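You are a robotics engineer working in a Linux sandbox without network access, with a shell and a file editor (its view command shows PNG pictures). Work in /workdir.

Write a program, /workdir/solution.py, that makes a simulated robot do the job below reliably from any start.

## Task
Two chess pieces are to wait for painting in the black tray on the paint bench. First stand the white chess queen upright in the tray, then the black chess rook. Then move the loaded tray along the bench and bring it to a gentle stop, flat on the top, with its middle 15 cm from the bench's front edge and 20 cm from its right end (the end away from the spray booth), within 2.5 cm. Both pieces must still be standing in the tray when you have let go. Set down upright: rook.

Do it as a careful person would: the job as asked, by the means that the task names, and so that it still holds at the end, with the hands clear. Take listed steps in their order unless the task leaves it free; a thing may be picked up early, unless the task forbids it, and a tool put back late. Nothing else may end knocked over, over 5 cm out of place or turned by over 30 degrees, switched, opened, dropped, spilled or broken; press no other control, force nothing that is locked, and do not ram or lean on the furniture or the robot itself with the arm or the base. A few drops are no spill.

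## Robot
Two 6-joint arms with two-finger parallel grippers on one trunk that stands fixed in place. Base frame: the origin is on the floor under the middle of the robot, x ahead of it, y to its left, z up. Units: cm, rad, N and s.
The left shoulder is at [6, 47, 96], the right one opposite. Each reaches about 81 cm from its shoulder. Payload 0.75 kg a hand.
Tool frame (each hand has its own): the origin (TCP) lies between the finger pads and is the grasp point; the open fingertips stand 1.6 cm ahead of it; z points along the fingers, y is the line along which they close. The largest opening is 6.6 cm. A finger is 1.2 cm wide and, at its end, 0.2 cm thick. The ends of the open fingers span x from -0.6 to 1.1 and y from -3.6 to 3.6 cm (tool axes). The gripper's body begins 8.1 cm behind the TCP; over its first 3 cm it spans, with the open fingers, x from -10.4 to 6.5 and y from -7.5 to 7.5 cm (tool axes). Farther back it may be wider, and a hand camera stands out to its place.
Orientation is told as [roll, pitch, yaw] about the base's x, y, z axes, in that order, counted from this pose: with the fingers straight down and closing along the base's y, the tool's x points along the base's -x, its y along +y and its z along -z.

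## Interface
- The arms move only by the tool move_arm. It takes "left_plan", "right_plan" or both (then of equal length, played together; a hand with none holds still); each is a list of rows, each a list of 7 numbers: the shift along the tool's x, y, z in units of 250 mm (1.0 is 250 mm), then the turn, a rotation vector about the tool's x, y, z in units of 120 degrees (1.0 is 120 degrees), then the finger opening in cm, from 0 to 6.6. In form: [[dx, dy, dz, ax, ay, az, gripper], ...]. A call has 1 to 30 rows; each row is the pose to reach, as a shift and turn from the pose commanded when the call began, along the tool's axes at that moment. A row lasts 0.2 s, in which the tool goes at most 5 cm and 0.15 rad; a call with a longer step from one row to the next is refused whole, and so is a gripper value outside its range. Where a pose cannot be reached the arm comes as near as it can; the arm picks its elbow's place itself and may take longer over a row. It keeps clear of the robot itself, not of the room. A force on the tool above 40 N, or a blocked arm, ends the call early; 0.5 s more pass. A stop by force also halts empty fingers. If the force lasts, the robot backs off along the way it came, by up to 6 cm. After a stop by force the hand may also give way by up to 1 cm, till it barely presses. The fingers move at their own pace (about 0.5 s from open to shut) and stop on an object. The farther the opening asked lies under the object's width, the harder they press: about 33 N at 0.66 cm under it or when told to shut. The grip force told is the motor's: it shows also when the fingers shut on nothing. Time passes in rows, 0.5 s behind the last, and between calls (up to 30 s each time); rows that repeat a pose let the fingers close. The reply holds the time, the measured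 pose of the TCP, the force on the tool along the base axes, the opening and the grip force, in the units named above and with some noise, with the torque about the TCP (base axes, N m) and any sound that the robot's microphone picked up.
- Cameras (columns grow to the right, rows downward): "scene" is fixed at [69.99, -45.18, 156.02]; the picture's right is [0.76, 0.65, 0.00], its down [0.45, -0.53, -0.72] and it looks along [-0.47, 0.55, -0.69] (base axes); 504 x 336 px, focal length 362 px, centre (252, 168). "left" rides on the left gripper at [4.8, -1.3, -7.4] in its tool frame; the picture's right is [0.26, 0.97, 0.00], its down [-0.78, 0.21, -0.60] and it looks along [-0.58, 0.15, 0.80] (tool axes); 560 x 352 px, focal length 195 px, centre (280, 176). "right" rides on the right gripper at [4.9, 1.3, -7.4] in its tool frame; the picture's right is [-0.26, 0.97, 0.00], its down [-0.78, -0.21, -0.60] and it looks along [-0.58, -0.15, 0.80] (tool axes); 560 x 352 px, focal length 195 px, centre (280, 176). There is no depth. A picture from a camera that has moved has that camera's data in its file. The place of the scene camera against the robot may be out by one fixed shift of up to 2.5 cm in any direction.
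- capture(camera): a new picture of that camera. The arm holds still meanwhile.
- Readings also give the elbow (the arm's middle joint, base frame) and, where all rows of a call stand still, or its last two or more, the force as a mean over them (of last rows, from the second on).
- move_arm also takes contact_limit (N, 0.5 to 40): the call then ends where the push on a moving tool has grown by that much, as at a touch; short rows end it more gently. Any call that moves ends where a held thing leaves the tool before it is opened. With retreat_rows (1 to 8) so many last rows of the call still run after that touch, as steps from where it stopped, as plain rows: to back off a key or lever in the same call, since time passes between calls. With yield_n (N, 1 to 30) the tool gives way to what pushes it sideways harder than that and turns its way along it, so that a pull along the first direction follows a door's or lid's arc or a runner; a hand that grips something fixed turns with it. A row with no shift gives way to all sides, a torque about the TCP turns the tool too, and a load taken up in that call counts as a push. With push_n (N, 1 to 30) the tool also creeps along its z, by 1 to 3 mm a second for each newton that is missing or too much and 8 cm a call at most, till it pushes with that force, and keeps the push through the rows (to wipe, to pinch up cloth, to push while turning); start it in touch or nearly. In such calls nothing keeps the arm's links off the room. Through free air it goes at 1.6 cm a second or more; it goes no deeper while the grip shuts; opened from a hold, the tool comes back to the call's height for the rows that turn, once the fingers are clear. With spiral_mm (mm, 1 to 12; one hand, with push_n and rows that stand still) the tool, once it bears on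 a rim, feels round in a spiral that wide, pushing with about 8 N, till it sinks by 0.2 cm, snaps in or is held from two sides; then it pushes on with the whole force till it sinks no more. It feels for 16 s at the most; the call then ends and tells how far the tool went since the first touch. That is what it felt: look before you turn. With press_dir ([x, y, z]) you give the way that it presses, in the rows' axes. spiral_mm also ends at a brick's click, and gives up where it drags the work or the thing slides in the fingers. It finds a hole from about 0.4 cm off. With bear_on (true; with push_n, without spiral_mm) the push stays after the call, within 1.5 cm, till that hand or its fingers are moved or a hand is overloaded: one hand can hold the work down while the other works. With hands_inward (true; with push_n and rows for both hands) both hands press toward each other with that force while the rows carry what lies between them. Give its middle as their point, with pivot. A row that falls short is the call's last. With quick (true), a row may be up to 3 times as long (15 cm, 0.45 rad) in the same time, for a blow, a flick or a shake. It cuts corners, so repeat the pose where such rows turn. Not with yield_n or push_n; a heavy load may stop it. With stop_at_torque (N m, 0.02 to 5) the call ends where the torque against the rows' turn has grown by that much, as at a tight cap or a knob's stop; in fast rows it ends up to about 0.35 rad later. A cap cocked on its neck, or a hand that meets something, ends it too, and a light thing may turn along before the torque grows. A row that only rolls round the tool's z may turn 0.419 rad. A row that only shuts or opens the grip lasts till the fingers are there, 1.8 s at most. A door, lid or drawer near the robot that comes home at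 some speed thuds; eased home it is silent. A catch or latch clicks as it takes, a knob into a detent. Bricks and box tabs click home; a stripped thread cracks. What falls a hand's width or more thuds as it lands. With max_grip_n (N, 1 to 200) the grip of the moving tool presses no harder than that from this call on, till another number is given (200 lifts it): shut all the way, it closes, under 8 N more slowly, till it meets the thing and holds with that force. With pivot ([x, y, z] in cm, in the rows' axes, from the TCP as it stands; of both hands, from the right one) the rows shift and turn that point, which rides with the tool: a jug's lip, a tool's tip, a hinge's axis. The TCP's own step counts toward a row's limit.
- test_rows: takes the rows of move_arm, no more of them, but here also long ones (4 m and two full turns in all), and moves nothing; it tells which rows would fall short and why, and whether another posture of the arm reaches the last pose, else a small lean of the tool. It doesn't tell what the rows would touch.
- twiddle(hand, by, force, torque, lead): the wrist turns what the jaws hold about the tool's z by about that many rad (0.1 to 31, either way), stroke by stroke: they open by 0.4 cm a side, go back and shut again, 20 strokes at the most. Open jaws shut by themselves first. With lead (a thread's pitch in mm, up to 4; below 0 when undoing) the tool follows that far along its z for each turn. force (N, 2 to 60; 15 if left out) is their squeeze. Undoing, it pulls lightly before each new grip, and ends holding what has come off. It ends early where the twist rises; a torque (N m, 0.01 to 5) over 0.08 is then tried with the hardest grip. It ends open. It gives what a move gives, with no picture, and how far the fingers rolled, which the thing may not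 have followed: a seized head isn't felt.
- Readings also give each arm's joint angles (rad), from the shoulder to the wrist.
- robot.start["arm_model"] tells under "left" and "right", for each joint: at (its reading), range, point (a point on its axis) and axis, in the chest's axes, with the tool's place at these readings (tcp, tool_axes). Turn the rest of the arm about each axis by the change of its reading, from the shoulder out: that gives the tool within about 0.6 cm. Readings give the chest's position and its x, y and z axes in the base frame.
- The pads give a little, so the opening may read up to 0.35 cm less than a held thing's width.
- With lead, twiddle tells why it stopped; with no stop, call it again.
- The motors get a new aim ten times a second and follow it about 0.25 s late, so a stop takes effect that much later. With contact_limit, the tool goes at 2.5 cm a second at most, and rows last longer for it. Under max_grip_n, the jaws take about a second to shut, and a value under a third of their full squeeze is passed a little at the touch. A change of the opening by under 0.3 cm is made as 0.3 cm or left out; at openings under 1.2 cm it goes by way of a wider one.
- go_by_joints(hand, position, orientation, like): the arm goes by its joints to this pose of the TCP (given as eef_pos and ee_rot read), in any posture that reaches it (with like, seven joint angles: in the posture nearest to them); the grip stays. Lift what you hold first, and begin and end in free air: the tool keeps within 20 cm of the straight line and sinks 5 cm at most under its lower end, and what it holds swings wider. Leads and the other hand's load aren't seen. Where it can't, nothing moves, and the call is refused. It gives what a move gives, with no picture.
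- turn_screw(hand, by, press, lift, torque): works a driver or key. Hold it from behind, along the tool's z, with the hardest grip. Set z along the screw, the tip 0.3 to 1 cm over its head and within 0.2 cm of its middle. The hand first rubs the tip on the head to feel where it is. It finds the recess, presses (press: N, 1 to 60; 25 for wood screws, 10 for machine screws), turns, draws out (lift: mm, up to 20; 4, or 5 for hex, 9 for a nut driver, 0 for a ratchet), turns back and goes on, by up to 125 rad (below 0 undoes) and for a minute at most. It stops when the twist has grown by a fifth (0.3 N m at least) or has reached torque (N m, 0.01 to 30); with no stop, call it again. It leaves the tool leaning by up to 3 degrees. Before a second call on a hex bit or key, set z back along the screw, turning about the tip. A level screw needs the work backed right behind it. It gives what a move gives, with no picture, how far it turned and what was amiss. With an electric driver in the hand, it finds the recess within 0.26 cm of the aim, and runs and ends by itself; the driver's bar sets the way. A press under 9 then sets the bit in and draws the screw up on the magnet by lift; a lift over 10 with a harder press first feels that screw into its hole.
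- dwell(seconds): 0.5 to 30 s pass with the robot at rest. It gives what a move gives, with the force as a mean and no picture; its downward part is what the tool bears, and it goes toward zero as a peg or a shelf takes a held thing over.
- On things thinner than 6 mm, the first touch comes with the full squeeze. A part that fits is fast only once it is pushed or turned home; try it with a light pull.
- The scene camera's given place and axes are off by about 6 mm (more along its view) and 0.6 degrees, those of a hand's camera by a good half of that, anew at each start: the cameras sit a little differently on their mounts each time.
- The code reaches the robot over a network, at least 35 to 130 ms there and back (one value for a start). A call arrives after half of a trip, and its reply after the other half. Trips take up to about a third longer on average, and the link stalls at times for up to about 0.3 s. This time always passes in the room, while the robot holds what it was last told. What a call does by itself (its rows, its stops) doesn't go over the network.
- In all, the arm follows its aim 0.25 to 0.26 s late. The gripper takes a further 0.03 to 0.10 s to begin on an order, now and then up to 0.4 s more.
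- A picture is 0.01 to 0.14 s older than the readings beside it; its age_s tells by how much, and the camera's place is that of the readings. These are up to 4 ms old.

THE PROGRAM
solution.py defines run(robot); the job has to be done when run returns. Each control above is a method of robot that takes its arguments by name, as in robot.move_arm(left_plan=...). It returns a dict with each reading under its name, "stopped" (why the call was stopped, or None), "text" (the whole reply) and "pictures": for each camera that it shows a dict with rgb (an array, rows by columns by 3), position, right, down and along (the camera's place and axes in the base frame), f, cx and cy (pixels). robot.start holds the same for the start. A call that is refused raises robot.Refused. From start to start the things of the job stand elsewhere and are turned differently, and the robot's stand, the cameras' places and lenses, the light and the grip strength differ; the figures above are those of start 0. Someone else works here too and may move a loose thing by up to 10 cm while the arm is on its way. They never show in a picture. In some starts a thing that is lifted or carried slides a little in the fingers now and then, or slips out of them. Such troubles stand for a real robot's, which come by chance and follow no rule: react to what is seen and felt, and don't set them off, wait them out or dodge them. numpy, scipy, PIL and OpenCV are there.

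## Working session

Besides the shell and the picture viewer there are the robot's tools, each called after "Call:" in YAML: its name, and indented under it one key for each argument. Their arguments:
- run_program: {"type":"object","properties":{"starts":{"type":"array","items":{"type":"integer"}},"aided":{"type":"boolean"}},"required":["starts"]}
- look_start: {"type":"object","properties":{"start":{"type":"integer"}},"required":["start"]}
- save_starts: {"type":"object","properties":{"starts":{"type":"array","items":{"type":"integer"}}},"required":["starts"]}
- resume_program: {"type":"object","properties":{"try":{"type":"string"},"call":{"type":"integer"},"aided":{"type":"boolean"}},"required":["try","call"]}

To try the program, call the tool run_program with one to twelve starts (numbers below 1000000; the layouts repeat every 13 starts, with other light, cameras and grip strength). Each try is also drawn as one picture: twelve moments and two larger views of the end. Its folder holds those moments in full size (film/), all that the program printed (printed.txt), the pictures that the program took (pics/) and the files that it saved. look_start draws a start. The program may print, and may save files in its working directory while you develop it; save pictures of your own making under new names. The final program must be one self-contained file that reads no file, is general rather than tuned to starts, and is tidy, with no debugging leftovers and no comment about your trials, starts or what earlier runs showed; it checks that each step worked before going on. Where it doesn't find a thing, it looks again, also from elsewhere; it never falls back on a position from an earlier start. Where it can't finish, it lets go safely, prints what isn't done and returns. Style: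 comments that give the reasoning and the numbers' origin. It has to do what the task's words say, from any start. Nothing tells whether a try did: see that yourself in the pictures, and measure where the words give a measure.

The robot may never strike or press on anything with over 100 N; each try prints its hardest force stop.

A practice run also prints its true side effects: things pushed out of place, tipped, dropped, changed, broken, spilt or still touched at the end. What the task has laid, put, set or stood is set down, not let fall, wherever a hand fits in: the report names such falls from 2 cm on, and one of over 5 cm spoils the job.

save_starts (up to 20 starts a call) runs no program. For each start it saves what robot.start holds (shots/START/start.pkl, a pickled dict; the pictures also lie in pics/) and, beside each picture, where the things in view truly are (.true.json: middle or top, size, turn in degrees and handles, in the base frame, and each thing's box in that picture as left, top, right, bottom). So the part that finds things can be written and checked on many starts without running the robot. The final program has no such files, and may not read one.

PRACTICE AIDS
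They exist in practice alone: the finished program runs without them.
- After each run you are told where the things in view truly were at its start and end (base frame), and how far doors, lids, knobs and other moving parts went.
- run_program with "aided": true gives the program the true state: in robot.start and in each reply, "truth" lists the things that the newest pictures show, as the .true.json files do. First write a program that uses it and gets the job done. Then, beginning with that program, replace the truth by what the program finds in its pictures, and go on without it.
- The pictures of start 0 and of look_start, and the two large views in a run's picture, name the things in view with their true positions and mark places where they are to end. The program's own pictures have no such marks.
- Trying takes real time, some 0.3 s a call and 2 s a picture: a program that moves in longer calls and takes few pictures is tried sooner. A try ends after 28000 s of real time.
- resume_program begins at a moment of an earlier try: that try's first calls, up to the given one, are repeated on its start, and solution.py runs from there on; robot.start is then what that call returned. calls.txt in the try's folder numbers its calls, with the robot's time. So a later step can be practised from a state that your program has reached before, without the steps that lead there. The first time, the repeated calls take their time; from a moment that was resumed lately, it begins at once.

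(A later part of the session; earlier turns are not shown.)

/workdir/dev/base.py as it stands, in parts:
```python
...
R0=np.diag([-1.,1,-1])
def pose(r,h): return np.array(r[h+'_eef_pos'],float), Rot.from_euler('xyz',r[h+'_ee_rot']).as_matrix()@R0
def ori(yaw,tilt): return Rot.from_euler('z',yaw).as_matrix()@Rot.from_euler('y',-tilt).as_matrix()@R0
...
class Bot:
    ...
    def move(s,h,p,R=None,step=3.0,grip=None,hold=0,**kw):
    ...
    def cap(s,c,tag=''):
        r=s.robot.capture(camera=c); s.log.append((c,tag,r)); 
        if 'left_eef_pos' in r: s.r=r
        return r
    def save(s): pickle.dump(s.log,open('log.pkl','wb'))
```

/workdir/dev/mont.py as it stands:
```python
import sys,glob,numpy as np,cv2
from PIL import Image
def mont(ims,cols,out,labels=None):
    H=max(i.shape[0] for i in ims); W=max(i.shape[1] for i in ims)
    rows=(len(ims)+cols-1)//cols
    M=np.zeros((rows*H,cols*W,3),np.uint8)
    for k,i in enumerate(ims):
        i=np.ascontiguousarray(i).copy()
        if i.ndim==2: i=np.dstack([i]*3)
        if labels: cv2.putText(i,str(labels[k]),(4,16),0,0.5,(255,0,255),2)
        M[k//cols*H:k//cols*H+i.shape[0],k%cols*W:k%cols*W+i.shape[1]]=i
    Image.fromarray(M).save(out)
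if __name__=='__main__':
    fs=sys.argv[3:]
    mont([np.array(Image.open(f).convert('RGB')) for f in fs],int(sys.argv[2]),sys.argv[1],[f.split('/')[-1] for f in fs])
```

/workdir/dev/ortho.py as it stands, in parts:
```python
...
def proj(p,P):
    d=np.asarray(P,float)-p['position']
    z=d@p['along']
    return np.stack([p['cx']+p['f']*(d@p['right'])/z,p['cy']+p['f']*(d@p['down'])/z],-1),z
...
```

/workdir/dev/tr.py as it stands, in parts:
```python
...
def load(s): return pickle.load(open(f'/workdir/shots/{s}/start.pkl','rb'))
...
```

View /workdir/dev/m1.png

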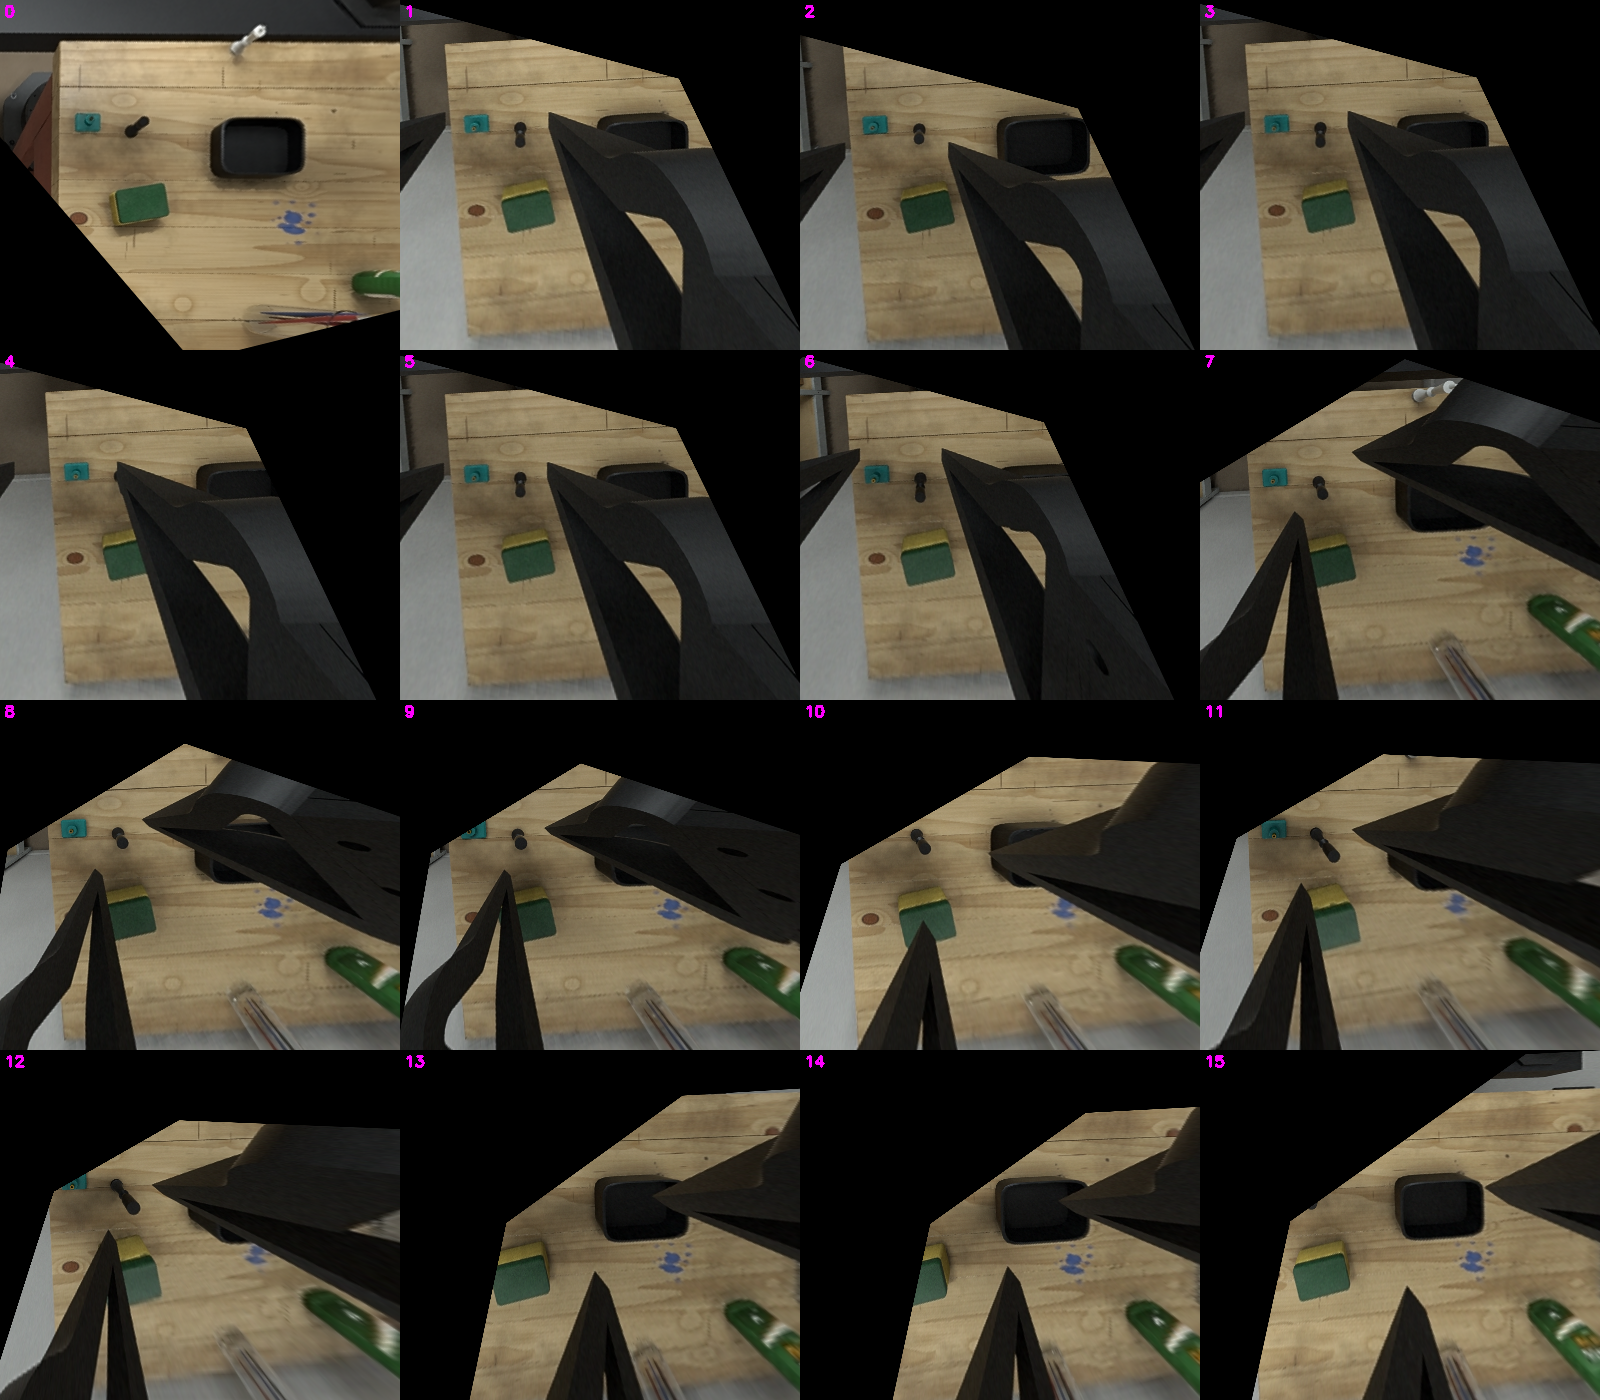

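```bash
cd /workdir; cat > dev/reg.py <<'E'
import numpy as np,cv2,sys,pickle,time
sys.path.insert(0,'/workdir/dev')
from scipy.spatial.transform import Rotation as Rot
from scipy.optimize import least_squares
from mont import mont
class Cam:
    def __init__(s,p):
        s.rgb=p['rgb']; s.p=np.array(p['position'],float)
        M=np.array([p['right'],p['down'],p['along']],float).T
        u,_,vt=np.linalg.svd(M); s.R=u@vt
        s.f=p['f']; s.c=np.array([p['cx'],p['cy']])-0.5
        s.p0=s.p.copy(); s.R0=s.R.copy()
    def proj(s,P):
        d=(np.asarray(P,float)-s.p)@s.R
        return s.c+s.f*d[...,:2]/np.maximum(d[...,2:],1e-3)
    def ray(s,uv):
        uv=np.asarray(uv,float); d=np.concatenate([(uv-s.c)/s.f,np.ones(uv.shape[:-1]+(1,))],-1)
        return d@s.R.T
    def hit(s,uv,z):
        d=s.ray(uv); return s.p+d*((z-s.p[2])/d[...,2:])
def woodmask(rgb):
    g=cv2.GaussianBlur(rgb.astype('f'),(0,0),1.0)+1
    rb=np.log(g[...,0]/g[...,2]); rg=np.log(g[...,0]/g[...,1])
    return (rb>0.15)&(g[...,0]>60)&(rg>0.02)&(rg<0.8*rb+0.05)
X0,Y0,S=15,-40,4
GX,GY=np.meshgrid(np.arange(X0,95,1/S),np.arange(Y0,60,1/S),indexing='ij')
def grain(c,z,bounds=None,s1=0.25,s2=1.2,maxfoot=0.9):
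    P=np.stack([GX,GY,0*GX+z],-1); uv=c.proj(P).astype('f')
    if not hasattr(c,'wood'):
        m=cv2.morphologyEx(woodmask(c.rgb).astype('u1'),cv2.MORPH_CLOSE,np.ones((3,3)))
        c.wood=cv2.erode(m,np.ones((5,5)),borderValue=0); c.lum=np.log(c.rgb.astype('f').mean(-1)+5)
        c.lum2=cv2.GaussianBlur(c.lum,(0,0),1.2)
    d=P-c.p; dep=d@c.R[:,2]; r=np.linalg.norm(d,axis=-1)
    foot=dep**2/r/c.f*r/(c.p[2]-z)
    m=(cv2.remap(c.wood,uv[...,0],uv[...,1],cv2.INTER_NEAREST)>0)&(foot<maxfoot)&(dep>1)
    if bounds: m&=(GX>bounds[0]+1)&(GY>bounds[1]+1)
    I=np.where(dep/c.f<0.12,cv2.remap(c.lum2,uv[...,0],uv[...,1],cv2.INTER_LINEAR),cv2.remap(c.lum,uv[...,0],uv[...,1],cv2.INTER_LINEAR))
    m=m.astype('f')
    def bl(s): return cv2.GaussianBlur(I*m,(0,0),s*S)/(cv2.GaussianBlur(m,(0,0),s*S)+1e-4)
    g=np.clip(bl(s1)-bl(s2),-0.08,0.08)*m
    return g.astype('f'),m
def patches(ga,ma,gb,mb,R,H=12,stride=14):
    out=[]
    gbp=np.pad(gb,R); mbp=np.pad(mb,R)
    for i in range(H,ga.shape[0]-H,stride):
        for j in range(H,ga.shape[1]-H,stride):
            m=ma[i-H:i+H+1,j-H:j+H+1]
            if m.mean()<0.6 or mb[i-H:i+H+1,j-H:j+H+1].mean()<0.5: continue
            t=ga[i-H:i+H+1,j-H:j+H+1]; w=gbp[i-H:i+H+1+2*R,j-H:j+H+1+2*R]; wm=mbp[i-H:i+H+1+2*R,j-H:j+H+1+2*R]
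            num=cv2.matchTemplate(w,t,cv2.TM_CCORR)
            e1=cv2.matchTemplate(w*w,m,cv2.TM_CCORR); e2=cv2.matchTemplate(wm,t*t,cv2.TM_CCORR)
            eps=t.size*0.003**2
            out.append(((GX[i,j],GY[i,j]),num/np.sqrt((np.maximum(e1,0)+eps)*(np.maximum(e2,0)+eps))))
    return out
def coarse(c,z,ref,sig_r=4,sig_t=1.2,R=24):
    g,m=grain(c,z,s1=0.35,s2=1.5)
    pt=patches(g,m,*ref,R,stride=10)
    if len(pt)<5: return 0,0
    xy=np.array([p[0] for p in pt]); C=np.array([p[1] for p in pt]); C=np.pad(np.maximum(C,0)**2,((0,0),(1,1),(1,1)))
    rays=np.c_[xy,np.full(len(xy),z)]-c.p
    rng=np.random.default_rng(0); sig=np.r_[[np.radians(sig_r)]*3,[sig_t]*3]
    def score(v):
        d=np.einsum('nij,kj->nki',Rot.from_rotvec(v[:,:3]).as_matrix(),rays); p=c.p+v[:,None,3:]
        q=(p+d*((z-p[...,2:])/d[...,2:]))[...,:2]
        k=np.clip(np.rint((q-xy)*S).astype(int)+R+1,0,2*R+2)
        return C[np.arange(len(xy)),k[...,0],k[...,1]].mean(1)
    v=rng.normal(size=(8000,6))*sig; sc=score(v)
    for it in range(10):
        k=np.argsort(-sc)[:100]; v=v[k]; sc=sc[k]
        w=np.repeat(v,20,0)+(v[rng.integers(0,100,2000)]-v[rng.integers(0,100,2000)])*0.4+rng.normal(size=(2000,6))*sig*0.1*0.8**it
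        v=np.r_[v,w]; sc=np.r_[sc,score(w)]
    b=v[np.argmax(sc)]
    c.R=Rot.from_rotvec(b[:3]).as_matrix()@c.R; c.p=c.p+b[3:]
    return sc.max(),len(pt)
def matches(a,b,A,B,z,R):
    out=[]
    for (x,y),C in patches(*A,*B,R):
        i,j=np.unravel_index(C.argmax(),C.shape)
        if C[i,j]<0.6 or min(i,j)<1 or max(i,j)>2*R-1: continue
        w=C[i-1:i+2,j-1:j+2].astype(float)
        g=np.array([w[2,1]-w[0,1],w[1,2]-w[1,0]])/2
        hxy=(w[2,2]+w[0,0]-w[0,2]-w[2,0])/4
        Hs=-np.array([[w[2,1]+w[0,1]-2*w[1,1],hxy],[hxy,w[1,2]+w[1,0]-2*w[1,1]]])
        ev,V=np.linalg.eigh(Hs)
        if ev[0]<1e-3: continue
        d=np.array([i-R,j-R])+np.linalg.solve(Hs,g)
        W=(V*np.sqrt(ev/(1.02-C[i,j]))).T*S*2.5
        out.append((a.proj([x,y,z]),b.proj([x+d[0]/S,y+d[1]/S,z]),W))
    return out
def bundle(cams,z,R,anchors=(),bounds=None,sig=None):
    G=[grain(c,z,bounds) for c in cams]; M=[]
    for i in range(len(cams)):
        for j in range(i):
            if (G[i][1]*G[j][1]).sum()<1500: continue
            if j>0 and (i*7+j*3)%max(1,len(cams)//8) and i-j>2: continue
            for ua,ub,W in matches(cams[i],cams[j],G[i],G[j],z,R): M.append((i,j,ua,ub,W))
    I=np.array([m[0] for m in M]); J=np.array([m[1] for m in M]); W=np.array([m[4] for m in M])
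    ra=np.array([np.r_[(m[2]-cams[m[0]].c)/cams[m[0]].f,1] for m in M]); rb=np.array([np.r_[(m[3]-cams[m[1]].c)/cams[m[1]].f,1] for m in M])
    n=len(cams)
    def hitJ(idx,r):
        Rs=np.array([c.R for c in cams])[idx]; p=np.array([c.p for c in cams])[idx]
        d=np.einsum('nij,nj->ni',Rs,r); d=d*((z-p[:,2:])/d[:,2:]); q=p+d
        A=np.zeros((len(d),2,3)); A[:,0,0]=A[:,1,1]=1; A[:,:,2]=-d[:,:2]/d[:,2:]
        K=np.zeros((len(d),3,3)); K[:,0,1]=d[:,2];K[:,0,2]=-d[:,1];K[:,1,0]=-d[:,2];K[:,1,2]=d[:,0];K[:,2,0]=d[:,1];K[:,2,1]=-d[:,0]
        return q[:,:2],np.concatenate([A@K,A],2)
    for it in range(8):
        qa,Ja=hitJ(I,ra); qb,Jb=hitJ(J,rb)
        e=np.einsum('nij,nj->ni',W,qa-qb); w=1/(1+(e**2).sum(1)/2)
        Ja=W@Ja; Jb=-W@Jb
        H=np.zeros((n,n,6,6)); g=np.zeros((n,6))
        for a,A in ((I,Ja),(J,Jb)):
            np.add.at(g,a,np.einsum('n,nij,ni->nj',w,A,e))
            for b,B in ((I,Ja),(J,Jb)): np.add.at(H,(a,b),np.einsum('n,nij,nik->njk',w,A,B))
        for k,c in enumerate(cams):
            s=np.r_[[np.radians(0.6)]*3,[2.0]*3] if c.f!=195 else np.r_[[np.radians(20)]*3,[10]*3]
            H[k,k]+=np.diag(1/s**2); g[k]+=np.r_[Rot.from_matrix(c.R@c.R0.T).as_rotvec(),c.p-c.p0]/s**2
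        for k,fn in anchors:
            c=cams[k]; e0=fn(c); Jn=np.zeros((len(e0),6)); R_,p_=c.R,c.p
            for a in range(6):
                v=np.zeros(6); v[a]=1e-4; c.R=Rot.from_rotvec(v[:3]).as_matrix()@R_; c.p=p_+v[3:]; Jn[:,a]=(fn(c)-e0)/1e-4
            c.R,c.p=R_,p_
            wa=1/(1+e0**2/4)
            H[k,k]+=Jn.T@(Jn*wa[:,None]); g[k]+=Jn.T@(e0*wa)
        dx=-np.linalg.solve(H.transpose(0,2,1,3).reshape(6*n,6*n),g.ravel()).reshape(n,6)
        for c,v in zip(cams,dx): c.R=Rot.from_rotvec(v[:3]).as_matrix()@c.R; c.p=c.p+v[3:]
    print('matches',len(M),'median e',np.median(np.linalg.norm(e,axis=1)),'cm',np.median(np.abs(qa-qb),0))
    return np.bincount(np.r_[I,J],np.r_[w,w],n)
E
cat > dev/ba1.py <<'E'
from reg import *
L=pickle.load(open('/workdir/runs/002_start0/log.pkl','rb'))
cams=[Cam(r['pictures'][c]) for c,t,r in L]
ref=grain(cams[0],90,(23,-24),s1=0.35,s2=1.5)
for k,c in enumerate(cams[1:],1):
    t=time.time(); sc=coarse(c,90,ref)
    print(k,L[k][0],np.round(sc,2),np.degrees(Rot.from_matrix(c.R@c.R0.T).as_rotvec()).round(1),(c.p-c.p0).round(2),round(time.time()-t,2))
pickle.dump(cams,open('/tmp/cams.pkl','wb'))
mont([np.clip(128+grain(c,90)[0]*1500,0,255).astype('u1') for c in cams[:30:3]+cams[-4:-2]],4,'/workdir/dev/m1.png')
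E
cd dev; python3 ba1.py
```

```text
1 right [  0.65 167.  ] [ 0.2 -2.6 -3.6] [-1.09  3.07  0.38] 0.59
2 right [  0.66 129.  ] [ 0.2 -2.7 -3.7] [-1.13  2.87  0.25] 0.35
3 right [  0.65 165.  ] [ 0.3 -2.5 -3.6] [-1.1   3.02  0.41] 0.44
4 right [  0.69 119.  ] [ 0.5 -2.8 -3.4] [-1.18  2.77  0.18] 0.32
5 right [  0.66 164.  ] [ 0.1 -2.6 -3.6] [-1.11  3.1   0.33] 0.45
6 right [  0.63 140.  ] [ 0.3 -2.7 -3.2] [-1.08  2.95  0.28] 0.41
7 right [  0.56 261.  ] [ 0.3 -2.1 -3.3] [-1.46  2.78  0.49] 0.74
8 right [  0.54 223.  ] [ 0.1 -2.2 -3.1] [-1.38  2.77  0.51] 0.58
9 right [  0.5 202. ] [ 0.2 -2.1 -3.1] [-1.34  2.71  0.5 ] 0.51
10 right [  0.53 211.  ] [ 0.9 -1.5 -2.7] [-1.78  2.84  0.5 ] 0.64
11 right [  0.53 151.  ] [ 1.  -1.3 -2.8] [-1.82  2.87  0.48] 0.39
12 right [  0.51 135.  ] [ 0.8 -1.2 -2.8] [-1.75  2.92  0.61] 0.35
13 right [  0.51 207.  ] [ 1.2 -1.3 -2.9] [-1.82  2.93  0.4 ] 0.53
14 right [  0.48 176.  ] [ 1.2 -1.1 -2.9] [-1.63  2.83  0.51] 0.47
15 right [  0.54 267.  ] [ 1.4 -1.3 -2.9] [-1.77  3.    0.38] 0.81
16 right [  0.61 278.  ] [ 1.3 -1.1 -3.7] [-1.59  2.88  0.65] 0.72
17 right [  0.61 284.  ] [ 1.3 -1.3 -3.8] [-1.58  2.92  0.55] 0.7
18 left [  0.66 332.  ] [-0.5 -1.2 -2.6] [-0.82  1.82  0.71] 0.98
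19 left [  0.61 330.  ] [-0.3 -1.2 -2.6] [-0.82  1.75  0.61] 0.91
20 left [  0.67 307.  ] [-0.9 -1.2 -2.6] [-0.81  1.84  0.66] 0.84
21 left [  0.63 254.  ] [-0.6 -1.3 -2.7] [-0.74  1.8   0.53] 0.79
22 left [  0.55 158.  ] [-0.5 -1.  -2.2] [-0.73  1.26  0.6 ] 0.46
23 left [  0.48 180.  ] [-0.1 -2.1 -2.5] [-0.69  2.09  0.42] 0.49
24 left [  0.54 150.  ] [-0.2 -2.1 -2.3] [-1.1   1.79  0.51] 0.39
25 left [  0.58 230.  ] [-1.  -1.3 -2.7] [-0.88  1.66  0.47] 0.71
26 left [  0.62 149.  ] [-0.9 -1.1 -2.6] [-0.91  1.52  0.47] 0.41
27 left [  0.42 164.  ] [-0.5 -2.1 -2.4] [-0.99  1.78  0.52] 0.44
28 left [  0.41 130.  ] [-1.  -2.  -2.9] [-0.72  1.79  0.25] 0.37
29 left [  0.63 387.  ] [-1.  -1.  -2.3] [-0.76  1.68  0.64] 1.12
30 scene [  0.92 562.  ] [-0.   0.1  0.1] [ 0.23 -0.12  0.11] 1.55
```

View /workdir/dev/m1.png

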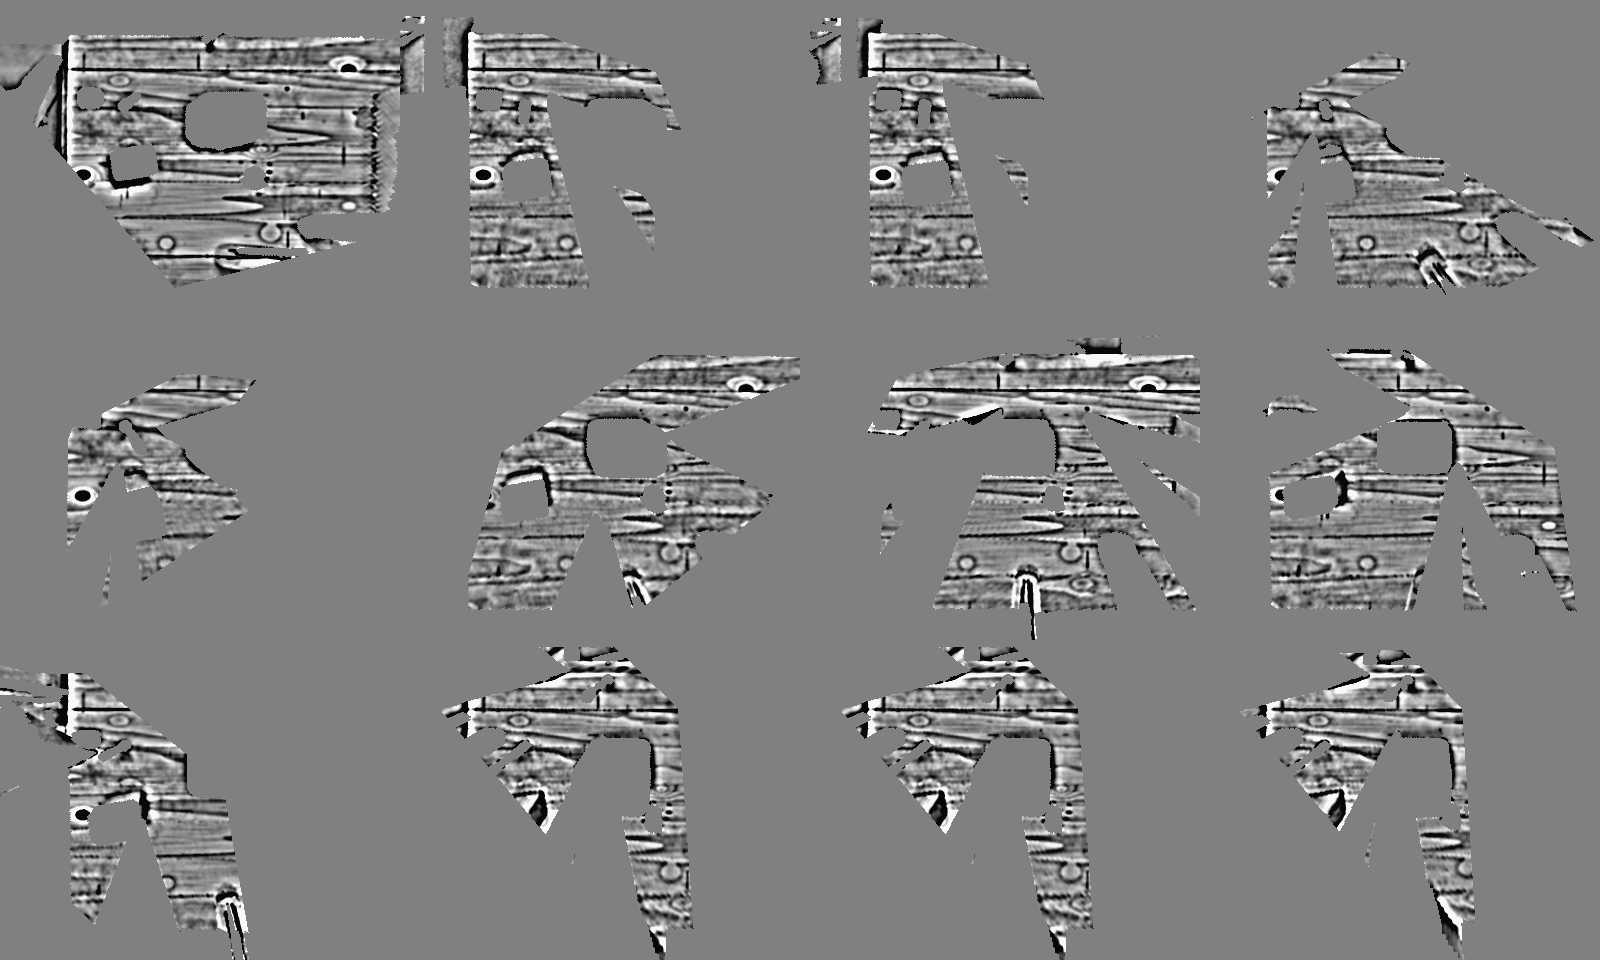

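```bash
cd /workdir/dev; cat > ba2.py <<'E'
from reg import *
cams=pickle.load(open('/tmp/cams.pkl','rb'))
for R in (4,3):
    t=time.time(); w=bundle(cams,90,R,bounds=(23,-24)); print(time.time()-t)
for k,c in enumerate(cams):
    print(k,int(w[k]),np.degrees(Rot.from_matrix(c.R@c.R0.T).as_rotvec()).round(2),(c.p-c.p0).round(2))
pickle.dump(cams,open('/tmp/cams2.pkl','wb'))
# side-on views
def side(c,xy,s=50):
    d=np.r_[np.array(xy)-c.p[:2],0]; d/=np.linalg.norm(d); e=np.array([d[1],-d[0],0])
    U,V=np.meshgrid(np.arange(-2.5,2.5,1/s),np.arange(7,-1.5,-1/s))
    P=np.r_[xy,90]+U[...,None]*e+V[...,None]*np.array([0,0,1]); uv=c.proj(P).astype('f')
    return cv2.remap(c.rgb,uv[...,0],uv[...,1],cv2.INTER_CUBIC)
mont([side(cams[k],(43.2,-12.3)) for k in (10,11,12)]+[side(cams[k],(26.3,11.4)) for k in (27,28,21)],6,'m1.png')
E
python3 ba2.py
```

```text
matches 17675 median e 0.10138233384684317 cm [0.00398069 0.01025966]
12.86862325668335Traceback (most recent call last):
  File "/workdir/dev/ba2.py", line 4, in <module>
    t=time.time(); w=bundle(cams,90,R,bounds=(23,-24)); print(time.time()-t)
                     ~~~~~~^^^^^^^^^^^^^^^^^^^^^^^^^^^
  File "/workdir/dev/reg.py", line 107, in bundle
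    qa,Ja=hitJ(I,ra); qb,Jb=hitJ(J,rb)
          ~~~~^^^^^^
  File "/workdir/dev/reg.py", line 101, in hitJ
    Rs=np.array([c.R for c in cams])[idx]; p=np.array([c.p for c in cams])[idx]
       ~~~~~~~~~~~~~~~~~~~~~~~~~~~~~^^^^^
IndexError: arrays used as indices must be of integer (or boolean) type
```

```bash
cd /workdir/dev; sed -i 's/s=np.r_\[\[np.radians(0.6)\]\*3,\[2.0\]\*3\] if c.f!=195/s=np.r_[[np.radians(0.6)]*2,1e-6,[1e-4]*3] if k==0/' reg.py; python3 ba2.py
```

```text
matches 17675 median e 0.607554093469161 cm [0.02391208 0.06115737]
12.265217065811157
matches 17549 median e 0.604276890585854 cm [0.02255571 0.05846145]
11.119783878326416
0 2553 [-0.15 -0.08  0.  ] [ 0. -0. -0.]
1 707 [ 0.23 -2.65 -3.7 ] [-0.9   2.84  0.21]
2 610 [ 0.01 -2.63 -3.85] [-0.91  2.79  0.21]
3 869 [ 0.15 -2.66 -3.7 ] [-0.92  2.86  0.22]
4 617 [ 0.07 -2.7  -3.61] [-0.94  2.79  0.25]
5 759 [ 0.2  -2.67 -3.71] [-0.92  2.87  0.23]
6 896 [ 0.17 -2.74 -3.38] [-0.9   2.78  0.21]
7 883 [ 0.38 -2.33 -3.45] [-1.35  2.59  0.27]
8 844 [ 0.28 -2.4  -3.33] [-1.32  2.55  0.25]
9 1044 [ 0.31 -2.34 -3.26] [-1.31  2.51  0.25]
10 672 [ 1.34 -1.27 -2.58] [-1.45  2.39  0.42]
11 486 [ 1.41 -1.24 -2.31] [-1.44  2.37  0.41]
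12 702 [ 1.33 -1.18 -2.34] [-1.47  2.39  0.43]
13 663 [ 1.54 -1.12 -2.77] [-1.48  2.42  0.38]
14 591 [ 1.53 -1.13 -2.88] [-1.49  2.41  0.38]
15 1558 [ 1.67 -1.13 -2.92] [-1.52  2.52  0.39]
16 838 [ 1.39 -1.45 -3.81] [-1.5   2.64  0.29]
17 842 [ 1.27 -1.55 -3.92] [-1.46  2.72  0.29]
18 1563 [-0.37 -1.46 -2.66] [-0.67  1.39  0.39]
19 670 [-0.22 -1.5  -2.65] [-0.71  1.34  0.35]
20 676 [-0.78 -1.44 -2.66] [-0.66  1.41  0.35]
21 1615 [-0.58 -1.52 -2.72] [-0.6   1.37  0.35]
22 338 [-0.58 -1.51 -2.68] [-0.69  1.28  0.29]
23 344 [ 0.16 -2.33 -2.5 ] [-0.68  1.53  0.36]
24 1210 [-0.26 -2.22 -2.45] [-0.9   1.55  0.34]
25 426 [-1.03 -1.32 -2.76] [-0.66  1.35  0.38]
26 363 [-1.06 -1.3  -2.84] [-0.69  1.37  0.31]
27 1251 [-0.51 -2.17 -2.56] [-0.74  1.59  0.45]
28 246 [-0.5  -2.13 -2.58] [-0.74  1.53  0.43]
29 309 [-1.06 -1.28 -2.52] [-0.64  1.42  0.29]
30 2612 [-0.15 -0.06 -0.01] [ 0.02 -0.   -0.01]
```

```bash
cd /workdir/dev; cat > ba3.py <<'E'
from reg import *
cams=pickle.load(open('/tmp/cams2.pkl','rb'))
def hull(ks,xy,kind):
    X,Y,Z=np.meshgrid(np.arange(-3,3,.05)+xy[0],np.arange(-3,3,.05)+xy[1],np.arange(90,96.5,.1),indexing='ij'); P=np.stack([X,Y,Z],-1); ok=np.ones(X.shape,bool)
    for k in ks:
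        c=cams[k]; g=cv2.GaussianBlur(c.rgb.astype('f'),(0,0),.5)+1
        m=(g.mean(-1)<75) if kind=='rook' else (np.log(g[...,0]/g[...,2])<0.22)&(g.mean(-1)>70)
        uv=np.rint(c.proj(P)).astype(int); ins=(uv[...,0]>=0)&(uv[...,0]<m.shape[1])&(uv[...,1]>=0)&(uv[...,1]<m.shape[0])
        ok&=m[uv[...,1].clip(0,m.shape[0]-1),uv[...,0].clip(0,m.shape[1]-1)]|~ins
    for i in range(0,X.shape[2],4):
        o=ok[:,:,i]
        if o.any(): print(kind,round(Z[0,0,i],1),X[:,:,i][o].mean().round(2),Y[:,:,i][o].mean().round(2),np.sqrt(o.sum()*.0025/np.pi).round(2))
hull((1,6,7,8,9,10,11,12,24,25,26),(43,-12.3),'rook')
hull((0,7,20,21,25,26,27,28),(26.3,11.4),'queen')
E
python3 ba3.py
```

```text
rook 90.0 41.63 -9.85 0.78
rook 90.4 41.47 -9.78 0.78
rook 90.8 41.51 -9.67 0.64
rook 91.2 41.67 -9.59 0.49
rook 91.6 41.89 -9.54 0.36
rook 92.0 42.02 -9.58 0.32
rook 92.4 41.61 -9.65 0.46
rook 92.8 41.72 -9.58 0.49
rook 93.2 41.62 -9.62 0.55
rook 93.6 41.57 -9.62 0.58
rook 94.0 41.4 -9.63 0.5
rook 94.4 41.46 -9.68 0.54
rook 94.8 41.1 -9.42 0.23
queen 90.0 24.51 11.73 0.76
queen 90.4 24.57 11.62 0.83
queen 90.8 24.73 11.68 0.83
queen 91.2 24.86 11.79 0.8
queen 91.6 24.89 11.95 0.71
queen 92.0 24.92 11.98 0.64
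queen 92.4 24.92 11.7 0.48
queen 92.8 24.93 11.37 0.46
queen 93.2 24.94 11.44 0.58
queen 93.6 24.86 11.57 0.59
queen 94.0 24.77 11.66 0.63
queen 94.4 24.87 11.77 0.79
queen 94.8 25.04 11.77 0.95
queen 95.2 24.95 11.79 0.82
queen 95.6 24.86 11.86 0.48
queen 96.0 24.67 12.02 0.04
```

```bash
cd /workdir/dev; sed -i 's/(43,-12.3)/(41.5,-9.6)/; s/(26.3,11.4)/(24.8,11.8)/' ba3.py; cat >> ba3.py <<'E'
def side(c,xy,s=50):
    d=np.r_[np.array(xy)-c.p[:2],0]; d/=np.linalg.norm(d); e=np.array([d[1],-d[0],0])
    U,V=np.meshgrid(np.arange(-2.5,2.5,1/s),np.arange(7.5,-1.5,-1/s))
    P=np.r_[xy,90]+U[...,None]*e+V[...,None]*np.array([0,0,1]); uv=c.proj(P).astype('f')
    return cv2.remap(c.rgb,uv[...,0],uv[...,1],cv2.INTER_CUBIC)
mont([side(cams[k],(41.5,-9.6)) for k in (9,11,12)]+[side(cams[k],(24.8,11.8)) for k in (27,28,21)],6,'m1.png')
E
python3 ba3.py
```

```text
rook 90.0 41.58 -9.28 1.1
rook 90.4 41.46 -9.24 1.1
rook 90.8 41.25 -9.12 1.01
rook 91.2 41.25 -9.09 0.84
rook 91.6 41.4 -9.05 0.68
rook 92.0 41.62 -9.1 0.61
rook 92.4 41.65 -9.24 0.68
rook 92.8 41.6 -9.22 0.73
rook 93.2 41.54 -9.22 0.85
rook 93.6 41.51 -9.18 0.92
rook 94.0 41.43 -9.12 0.88
rook 94.4 41.4 -9.18 0.83
rook 94.8 41.13 -9.05 0.55
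rook 95.2 40.47 -8.83 0.04
queen 90.0 24.51 11.73 0.76
queen 90.4 24.57 11.62 0.83
queen 90.8 24.73 11.68 0.83
queen 91.2 24.86 11.79 0.8
queen 91.6 24.89 11.95 0.71
queen 92.0 24.92 11.98 0.64
queen 92.4 24.92 11.7 0.48
queen 92.8 24.93 11.37 0.46
queen 93.2 24.94 11.44 0.58
queen 93.6 24.86 11.57 0.59
queen 94.0 24.77 11.66 0.63
queen 94.4 24.87 11.77 0.79
queen 94.8 25.04 11.77 0.95
queen 95.2 24.95 11.79 0.82
queen 95.6 24.86 11.86 0.48
queen 96.0 24.67 12.02 0.04
```

View /workdir/dev/m1.png

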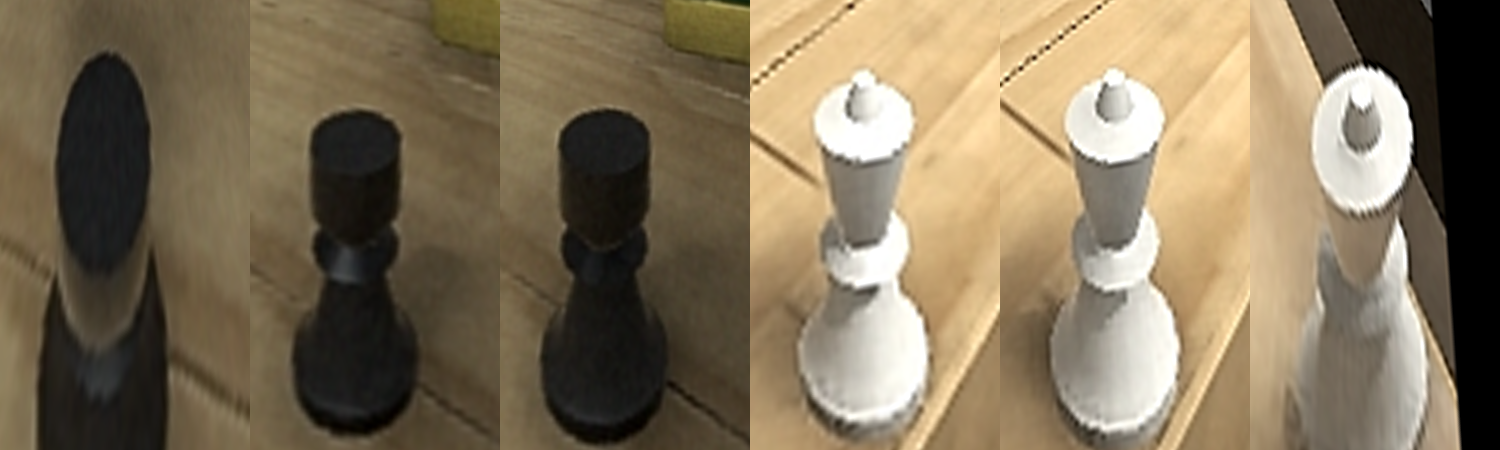

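```bash
cd /workdir/dev; cat > ba4.py <<'E'
from reg import *
cams=pickle.load(open('/tmp/cams2.pkl','rb'))
def orth(c,x0,x1,y0,y1,s,z=90):
    X,Y=np.meshgrid(np.arange(x0,x1,1/s),np.arange(y0,y1,1/s),indexing='ij'); uv=c.proj(np.stack([X,Y,0*X+z],-1)).astype('f')
    o=cv2.remap(c.rgb,uv[...,0],uv[...,1],cv2.INTER_CUBIC)
    for x in range(int(np.ceil(x0)),int(x1)): cv2.line(o,(0,int((x-x0)*s)),(10,int((x-x0)*s)),(0,255,0)); cv2.putText(o,str(x),(12,int((x-x0)*s)+4),0,.35,(0,255,0))
    for y in range(int(np.ceil(y0)),int(y1)): cv2.line(o,(int((y-y0)*s),0),(int((y-y0)*s),10),(0,255,0)); cv2.putText(o,str(y),(int((y-y0)*s)-8,22),0,.3,(0,255,0)) if y%2==0 else 0
    return o
mont([orth(cams[k],19,31,5,19,25) for k in (25,26,28,18)]+[orth(cams[k],19,31,-29,-15,25) for k in (0,1,4,6)]+[orth(cams[k],38,52,4,24,17,93) for k in (22,23,14,21)],4,'m1.png')
E
python3 ba4.py
```

```text
(no output)
```

View /workdir/dev/m1.png

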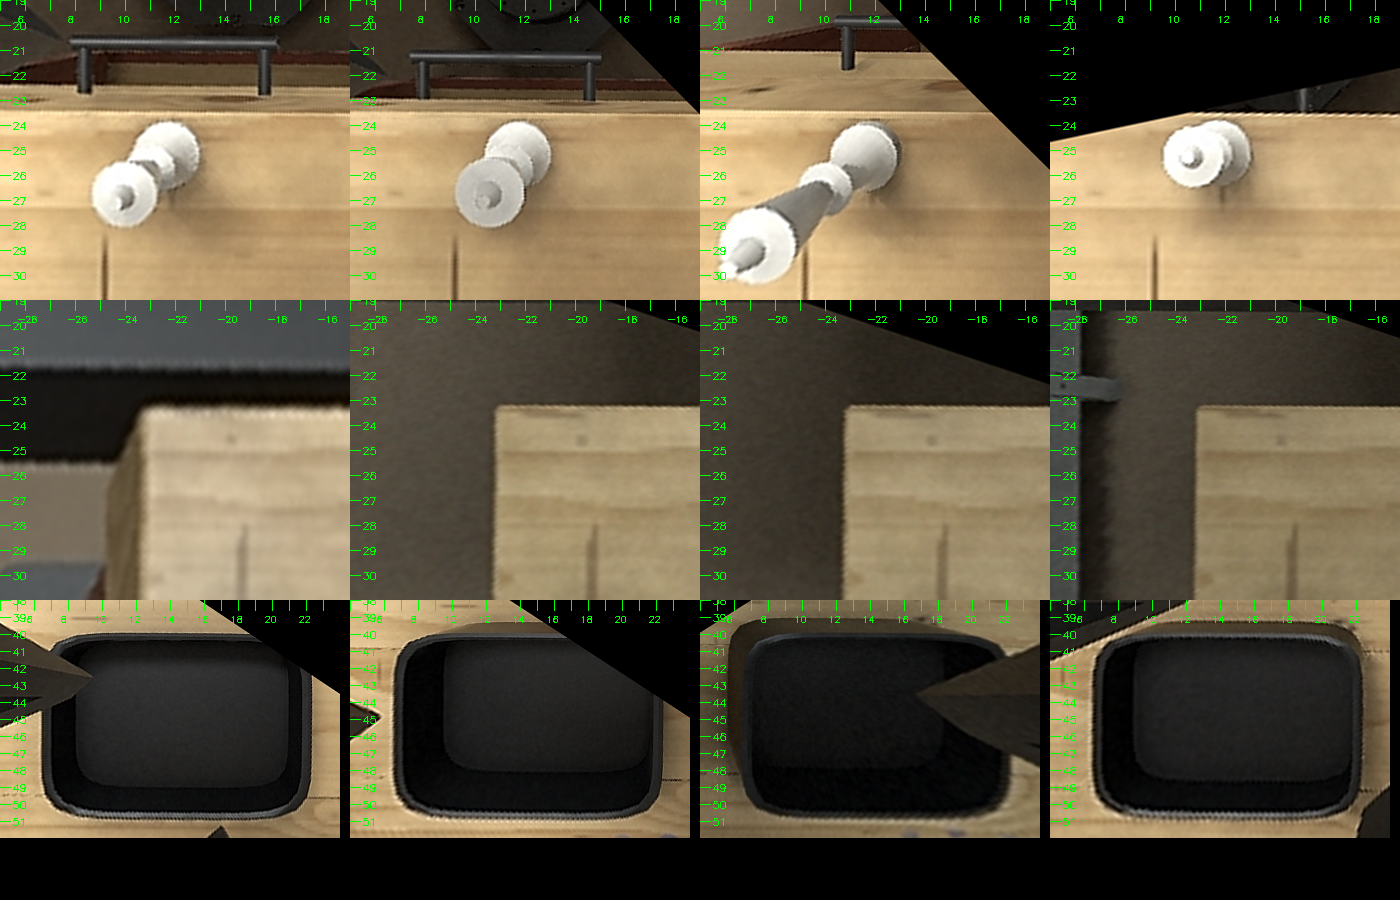

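```bash
cd /workdir; cat >> dev/base.py <<'E'
class Kin:
    def __init__(s,m,chest):
        k=[i for i,r in enumerate(m['range']) if r[1]>r[0]]; s.k=k
        s.at=np.array(m['at'])[k]; s.rng=np.array(m['range'])[k]; s.pt=np.array(m['point'])[k]+chest
        a=np.array(m['axis'])[k]; s.ax=a/np.linalg.norm(a,axis=1,keepdims=True)
        s.tcp=np.array(m['tcp'])+chest; u,_,v=np.linalg.svd(np.array(m['tool_axes']).T); s.R=u@v
    def fk(s,q):
        R=np.eye(3); t=np.zeros(3); A=[];P=[]
        for Rj,a,p in zip(Rot.from_rotvec(s.ax*(q-s.at)[:,None]).as_matrix(),s.ax,s.pt):
            A.append(R@a); P.append(R@p+t); t=t+R@(p-Rj@p); R=R@Rj
        x=R@s.tcp+t; A=np.array(A)
        return x,R@s.R,np.vstack([np.cross(A,x-np.array(P)).T,A.T])
    def ik(s,p,R,q):
        for i in range(50):
            x,Q,J=s.fk(q); e=np.r_[p-x,Rot.from_matrix(R@Q.T).as_rotvec()*20]; J[3:]*=20
            if np.linalg.norm(e)<1e-3: break
            q=q+np.clip(np.linalg.solve(J.T@J+0.1*np.eye(6),J.T@e),-.3,.3)
        return q
E
cat > dev/e2.py <<'E'
def run(robot):
    b=Bot(robot); rec=[]
    try:
        # hand looks at hand
        b.move('right',[30,-6,102],ori(0.9,0.0)); 
        b.move('left',[24,8,106],ori(-0.9,0.7)); b.cap('left'); b.cap('scene')
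        b.move('right',[32,-6,102],ori(2.3,0.0)); b.cap('left'); b.cap('scene')
        b.move('right',[32,-6,102],ori(-0.6,0.0)); b.cap('left'); b.cap('scene')
        b.move('right',[32,-6,102],ori(-0.6,0.0),grip=0,hold=3); b.cap('left'); b.cap('right')
        for g in (2,4): b.move('right',[32,-6,102],ori(-0.6,0.0),grip=g,hold=3); b.cap('right')
        b.move('left',[24,25,110],ori(-0.5,0.3))
        h='right'
        b.move(h,[38,-8,102],ori(0.9,0.4),grip=6.6)
        C=pose(b.r,h); rng=np.random.default_rng(1); C0=C
        for i in range(70):
            sc=[1,1,0.3,0.1][i%4]
            p=C0[0]+rng.uniform(-1,1,3)*[5,5,2.5]; R=Rot.from_rotvec(rng.normal(size=3)*0.08).as_matrix()@C0[1]
            d=C[1].T@(p-C[0])*sc; w=Rot.from_matrix(C[1].T@R).as_rotvec()*sc
            n=6; rows=[[*(d*u/25),*(w*u/np.radians(120)),6.6] for u in np.arange(1,n+1)/n]
            r=robot.move_arm(right_plan=[[float(x) for x in r] for r in rows]); C=(C[0]+C[1]@d,C[1]@Rot.from_rotvec(w).as_matrix())
            r2=robot.dwell(seconds=0.5) if i%5==0 else None
            rec.append((C,r,r2))
    finally:
        b.save(); pickle.dump((robot.start,rec),open('rec.pkl','wb'))
E
cat dev/base.py dev/e2.py > solution.py
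```

```text
(no output)
```

Call:
run_program:
  starts: [10]
  aided: true

```text
start 10: the program ran to its end; ended at 172 s after 103 calls; force stops 0; side effects: none; picture: runs/003_start10/film.png
truly, at the start (base frame, cm): printed queen middle [45.2, -3.1, 92.9], turned 69.0 degrees; vat top [50.8, 16.5, 90.4], turned 90.0 degrees; printed rook middle [52.6, 3.6, 92.3], turned -6.0 degrees; resin vat middle [50.8, 16.5, 91.5], turned 90.0 degrees; paint bench front top top [38.5, 12.5, 90.0], turned -90.0 degrees; printed mount middle [52.0, -19.5, 91.0], turned 90.0 degrees; sponge middle [57.0, -10.0, 91.6]; paint bench second drawer middle [45.0, 7.3, 76.8], slid to 0.0 (shut 0.0, open 36.0)
truly, at the end (base frame, cm): printed queen middle [45.2, -3.1, 92.9], turned 69.0 degrees; vat top [50.8, 16.5, 90.4], turned 90.0 degrees; printed rook middle [52.6, 3.6, 92.3], turned -6.0 degrees; resin vat middle [50.8, 16.5, 91.5], turned 90.0 degrees; paint bench front top top [38.5, 12.5, 90.0], turned -90.0 degrees; printed mount middle [52.0, -19.5, 91.0], turned 90.0 degrees; sponge middle [57.0, -10.0, 91.6]; paint bench second drawer middle [45.0, 7.3, 76.8], slid to 0.0 (shut 0.0, open 36.0)
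truly, parts that move: paint bench second drawer slides from 0 (shut) to 360 (open) mm: 0 at the start, 0 to 0 on the way, 0 at the end
right t 2.7 to [ 30  -6 102] err [-0.09 -0.13  0.65] rot err [ 0.68 -0.25 -0.06] F [1.8, 3.9, 5.7] w 6.6 0.0 None []
left t 5.9 to [ 24   8 106] err [ 0.09 -0.22 -0.52] rot err [0.64 0.11 0.2 ] F [4.3, -14.4, 4.9] w 6.6 0.0 None []
right t 10.0 to [ 32  -6 102] err [-0.11  0.07 -0.23] rot err [-0.36  0.06  0.23] F [-9.4, -14.7, -6.7] w 6.6 0.1 None []
right t 16.8 to [ 32  -6 102] err [ 0.07  0.02 -0.19] rot err [-0.36  0.38  0.29] F [-12.6, -17.8, -8.5] w 6.6 0.0 None []
right t 18.5 to [ 32  -6 102] err [ 0.21  0.07 -0.22] rot err [-0.11 -0.06 -0.52] F [8.0, 11.9, 6.9] w 0.0 25.6 None []
right t 20.2 to [ 32  -6 102] err [ 0.15  0.02 -0.54] rot err [-0.33  0.23  0.  ] F [7.8, 14.2, 3.8] w 2.01 0.2 None []
right t 21.7 to [ 32  -6 102] err [-0.02  0.02 -0.5 ] rot err [-0.43  0.29 -0.  ] F [3.0, 3.1, -4.3] w 3.99 0.0 None []
left t 24.2 to [ 24  25 110] err [-0.06  0.02 -0.36] rot err [-0.01  0.33 -0.22] F [-1.0, -1.6, -9.5] w 6.6 0.0 None []
right t 28.7 to [ 38  -8 102] err [-0.22  0.1   0.08] rot err [ 0.04  0.24 -0.08] F [11.9, 16.7, 5.3] w 6.6 0.0 None []
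```

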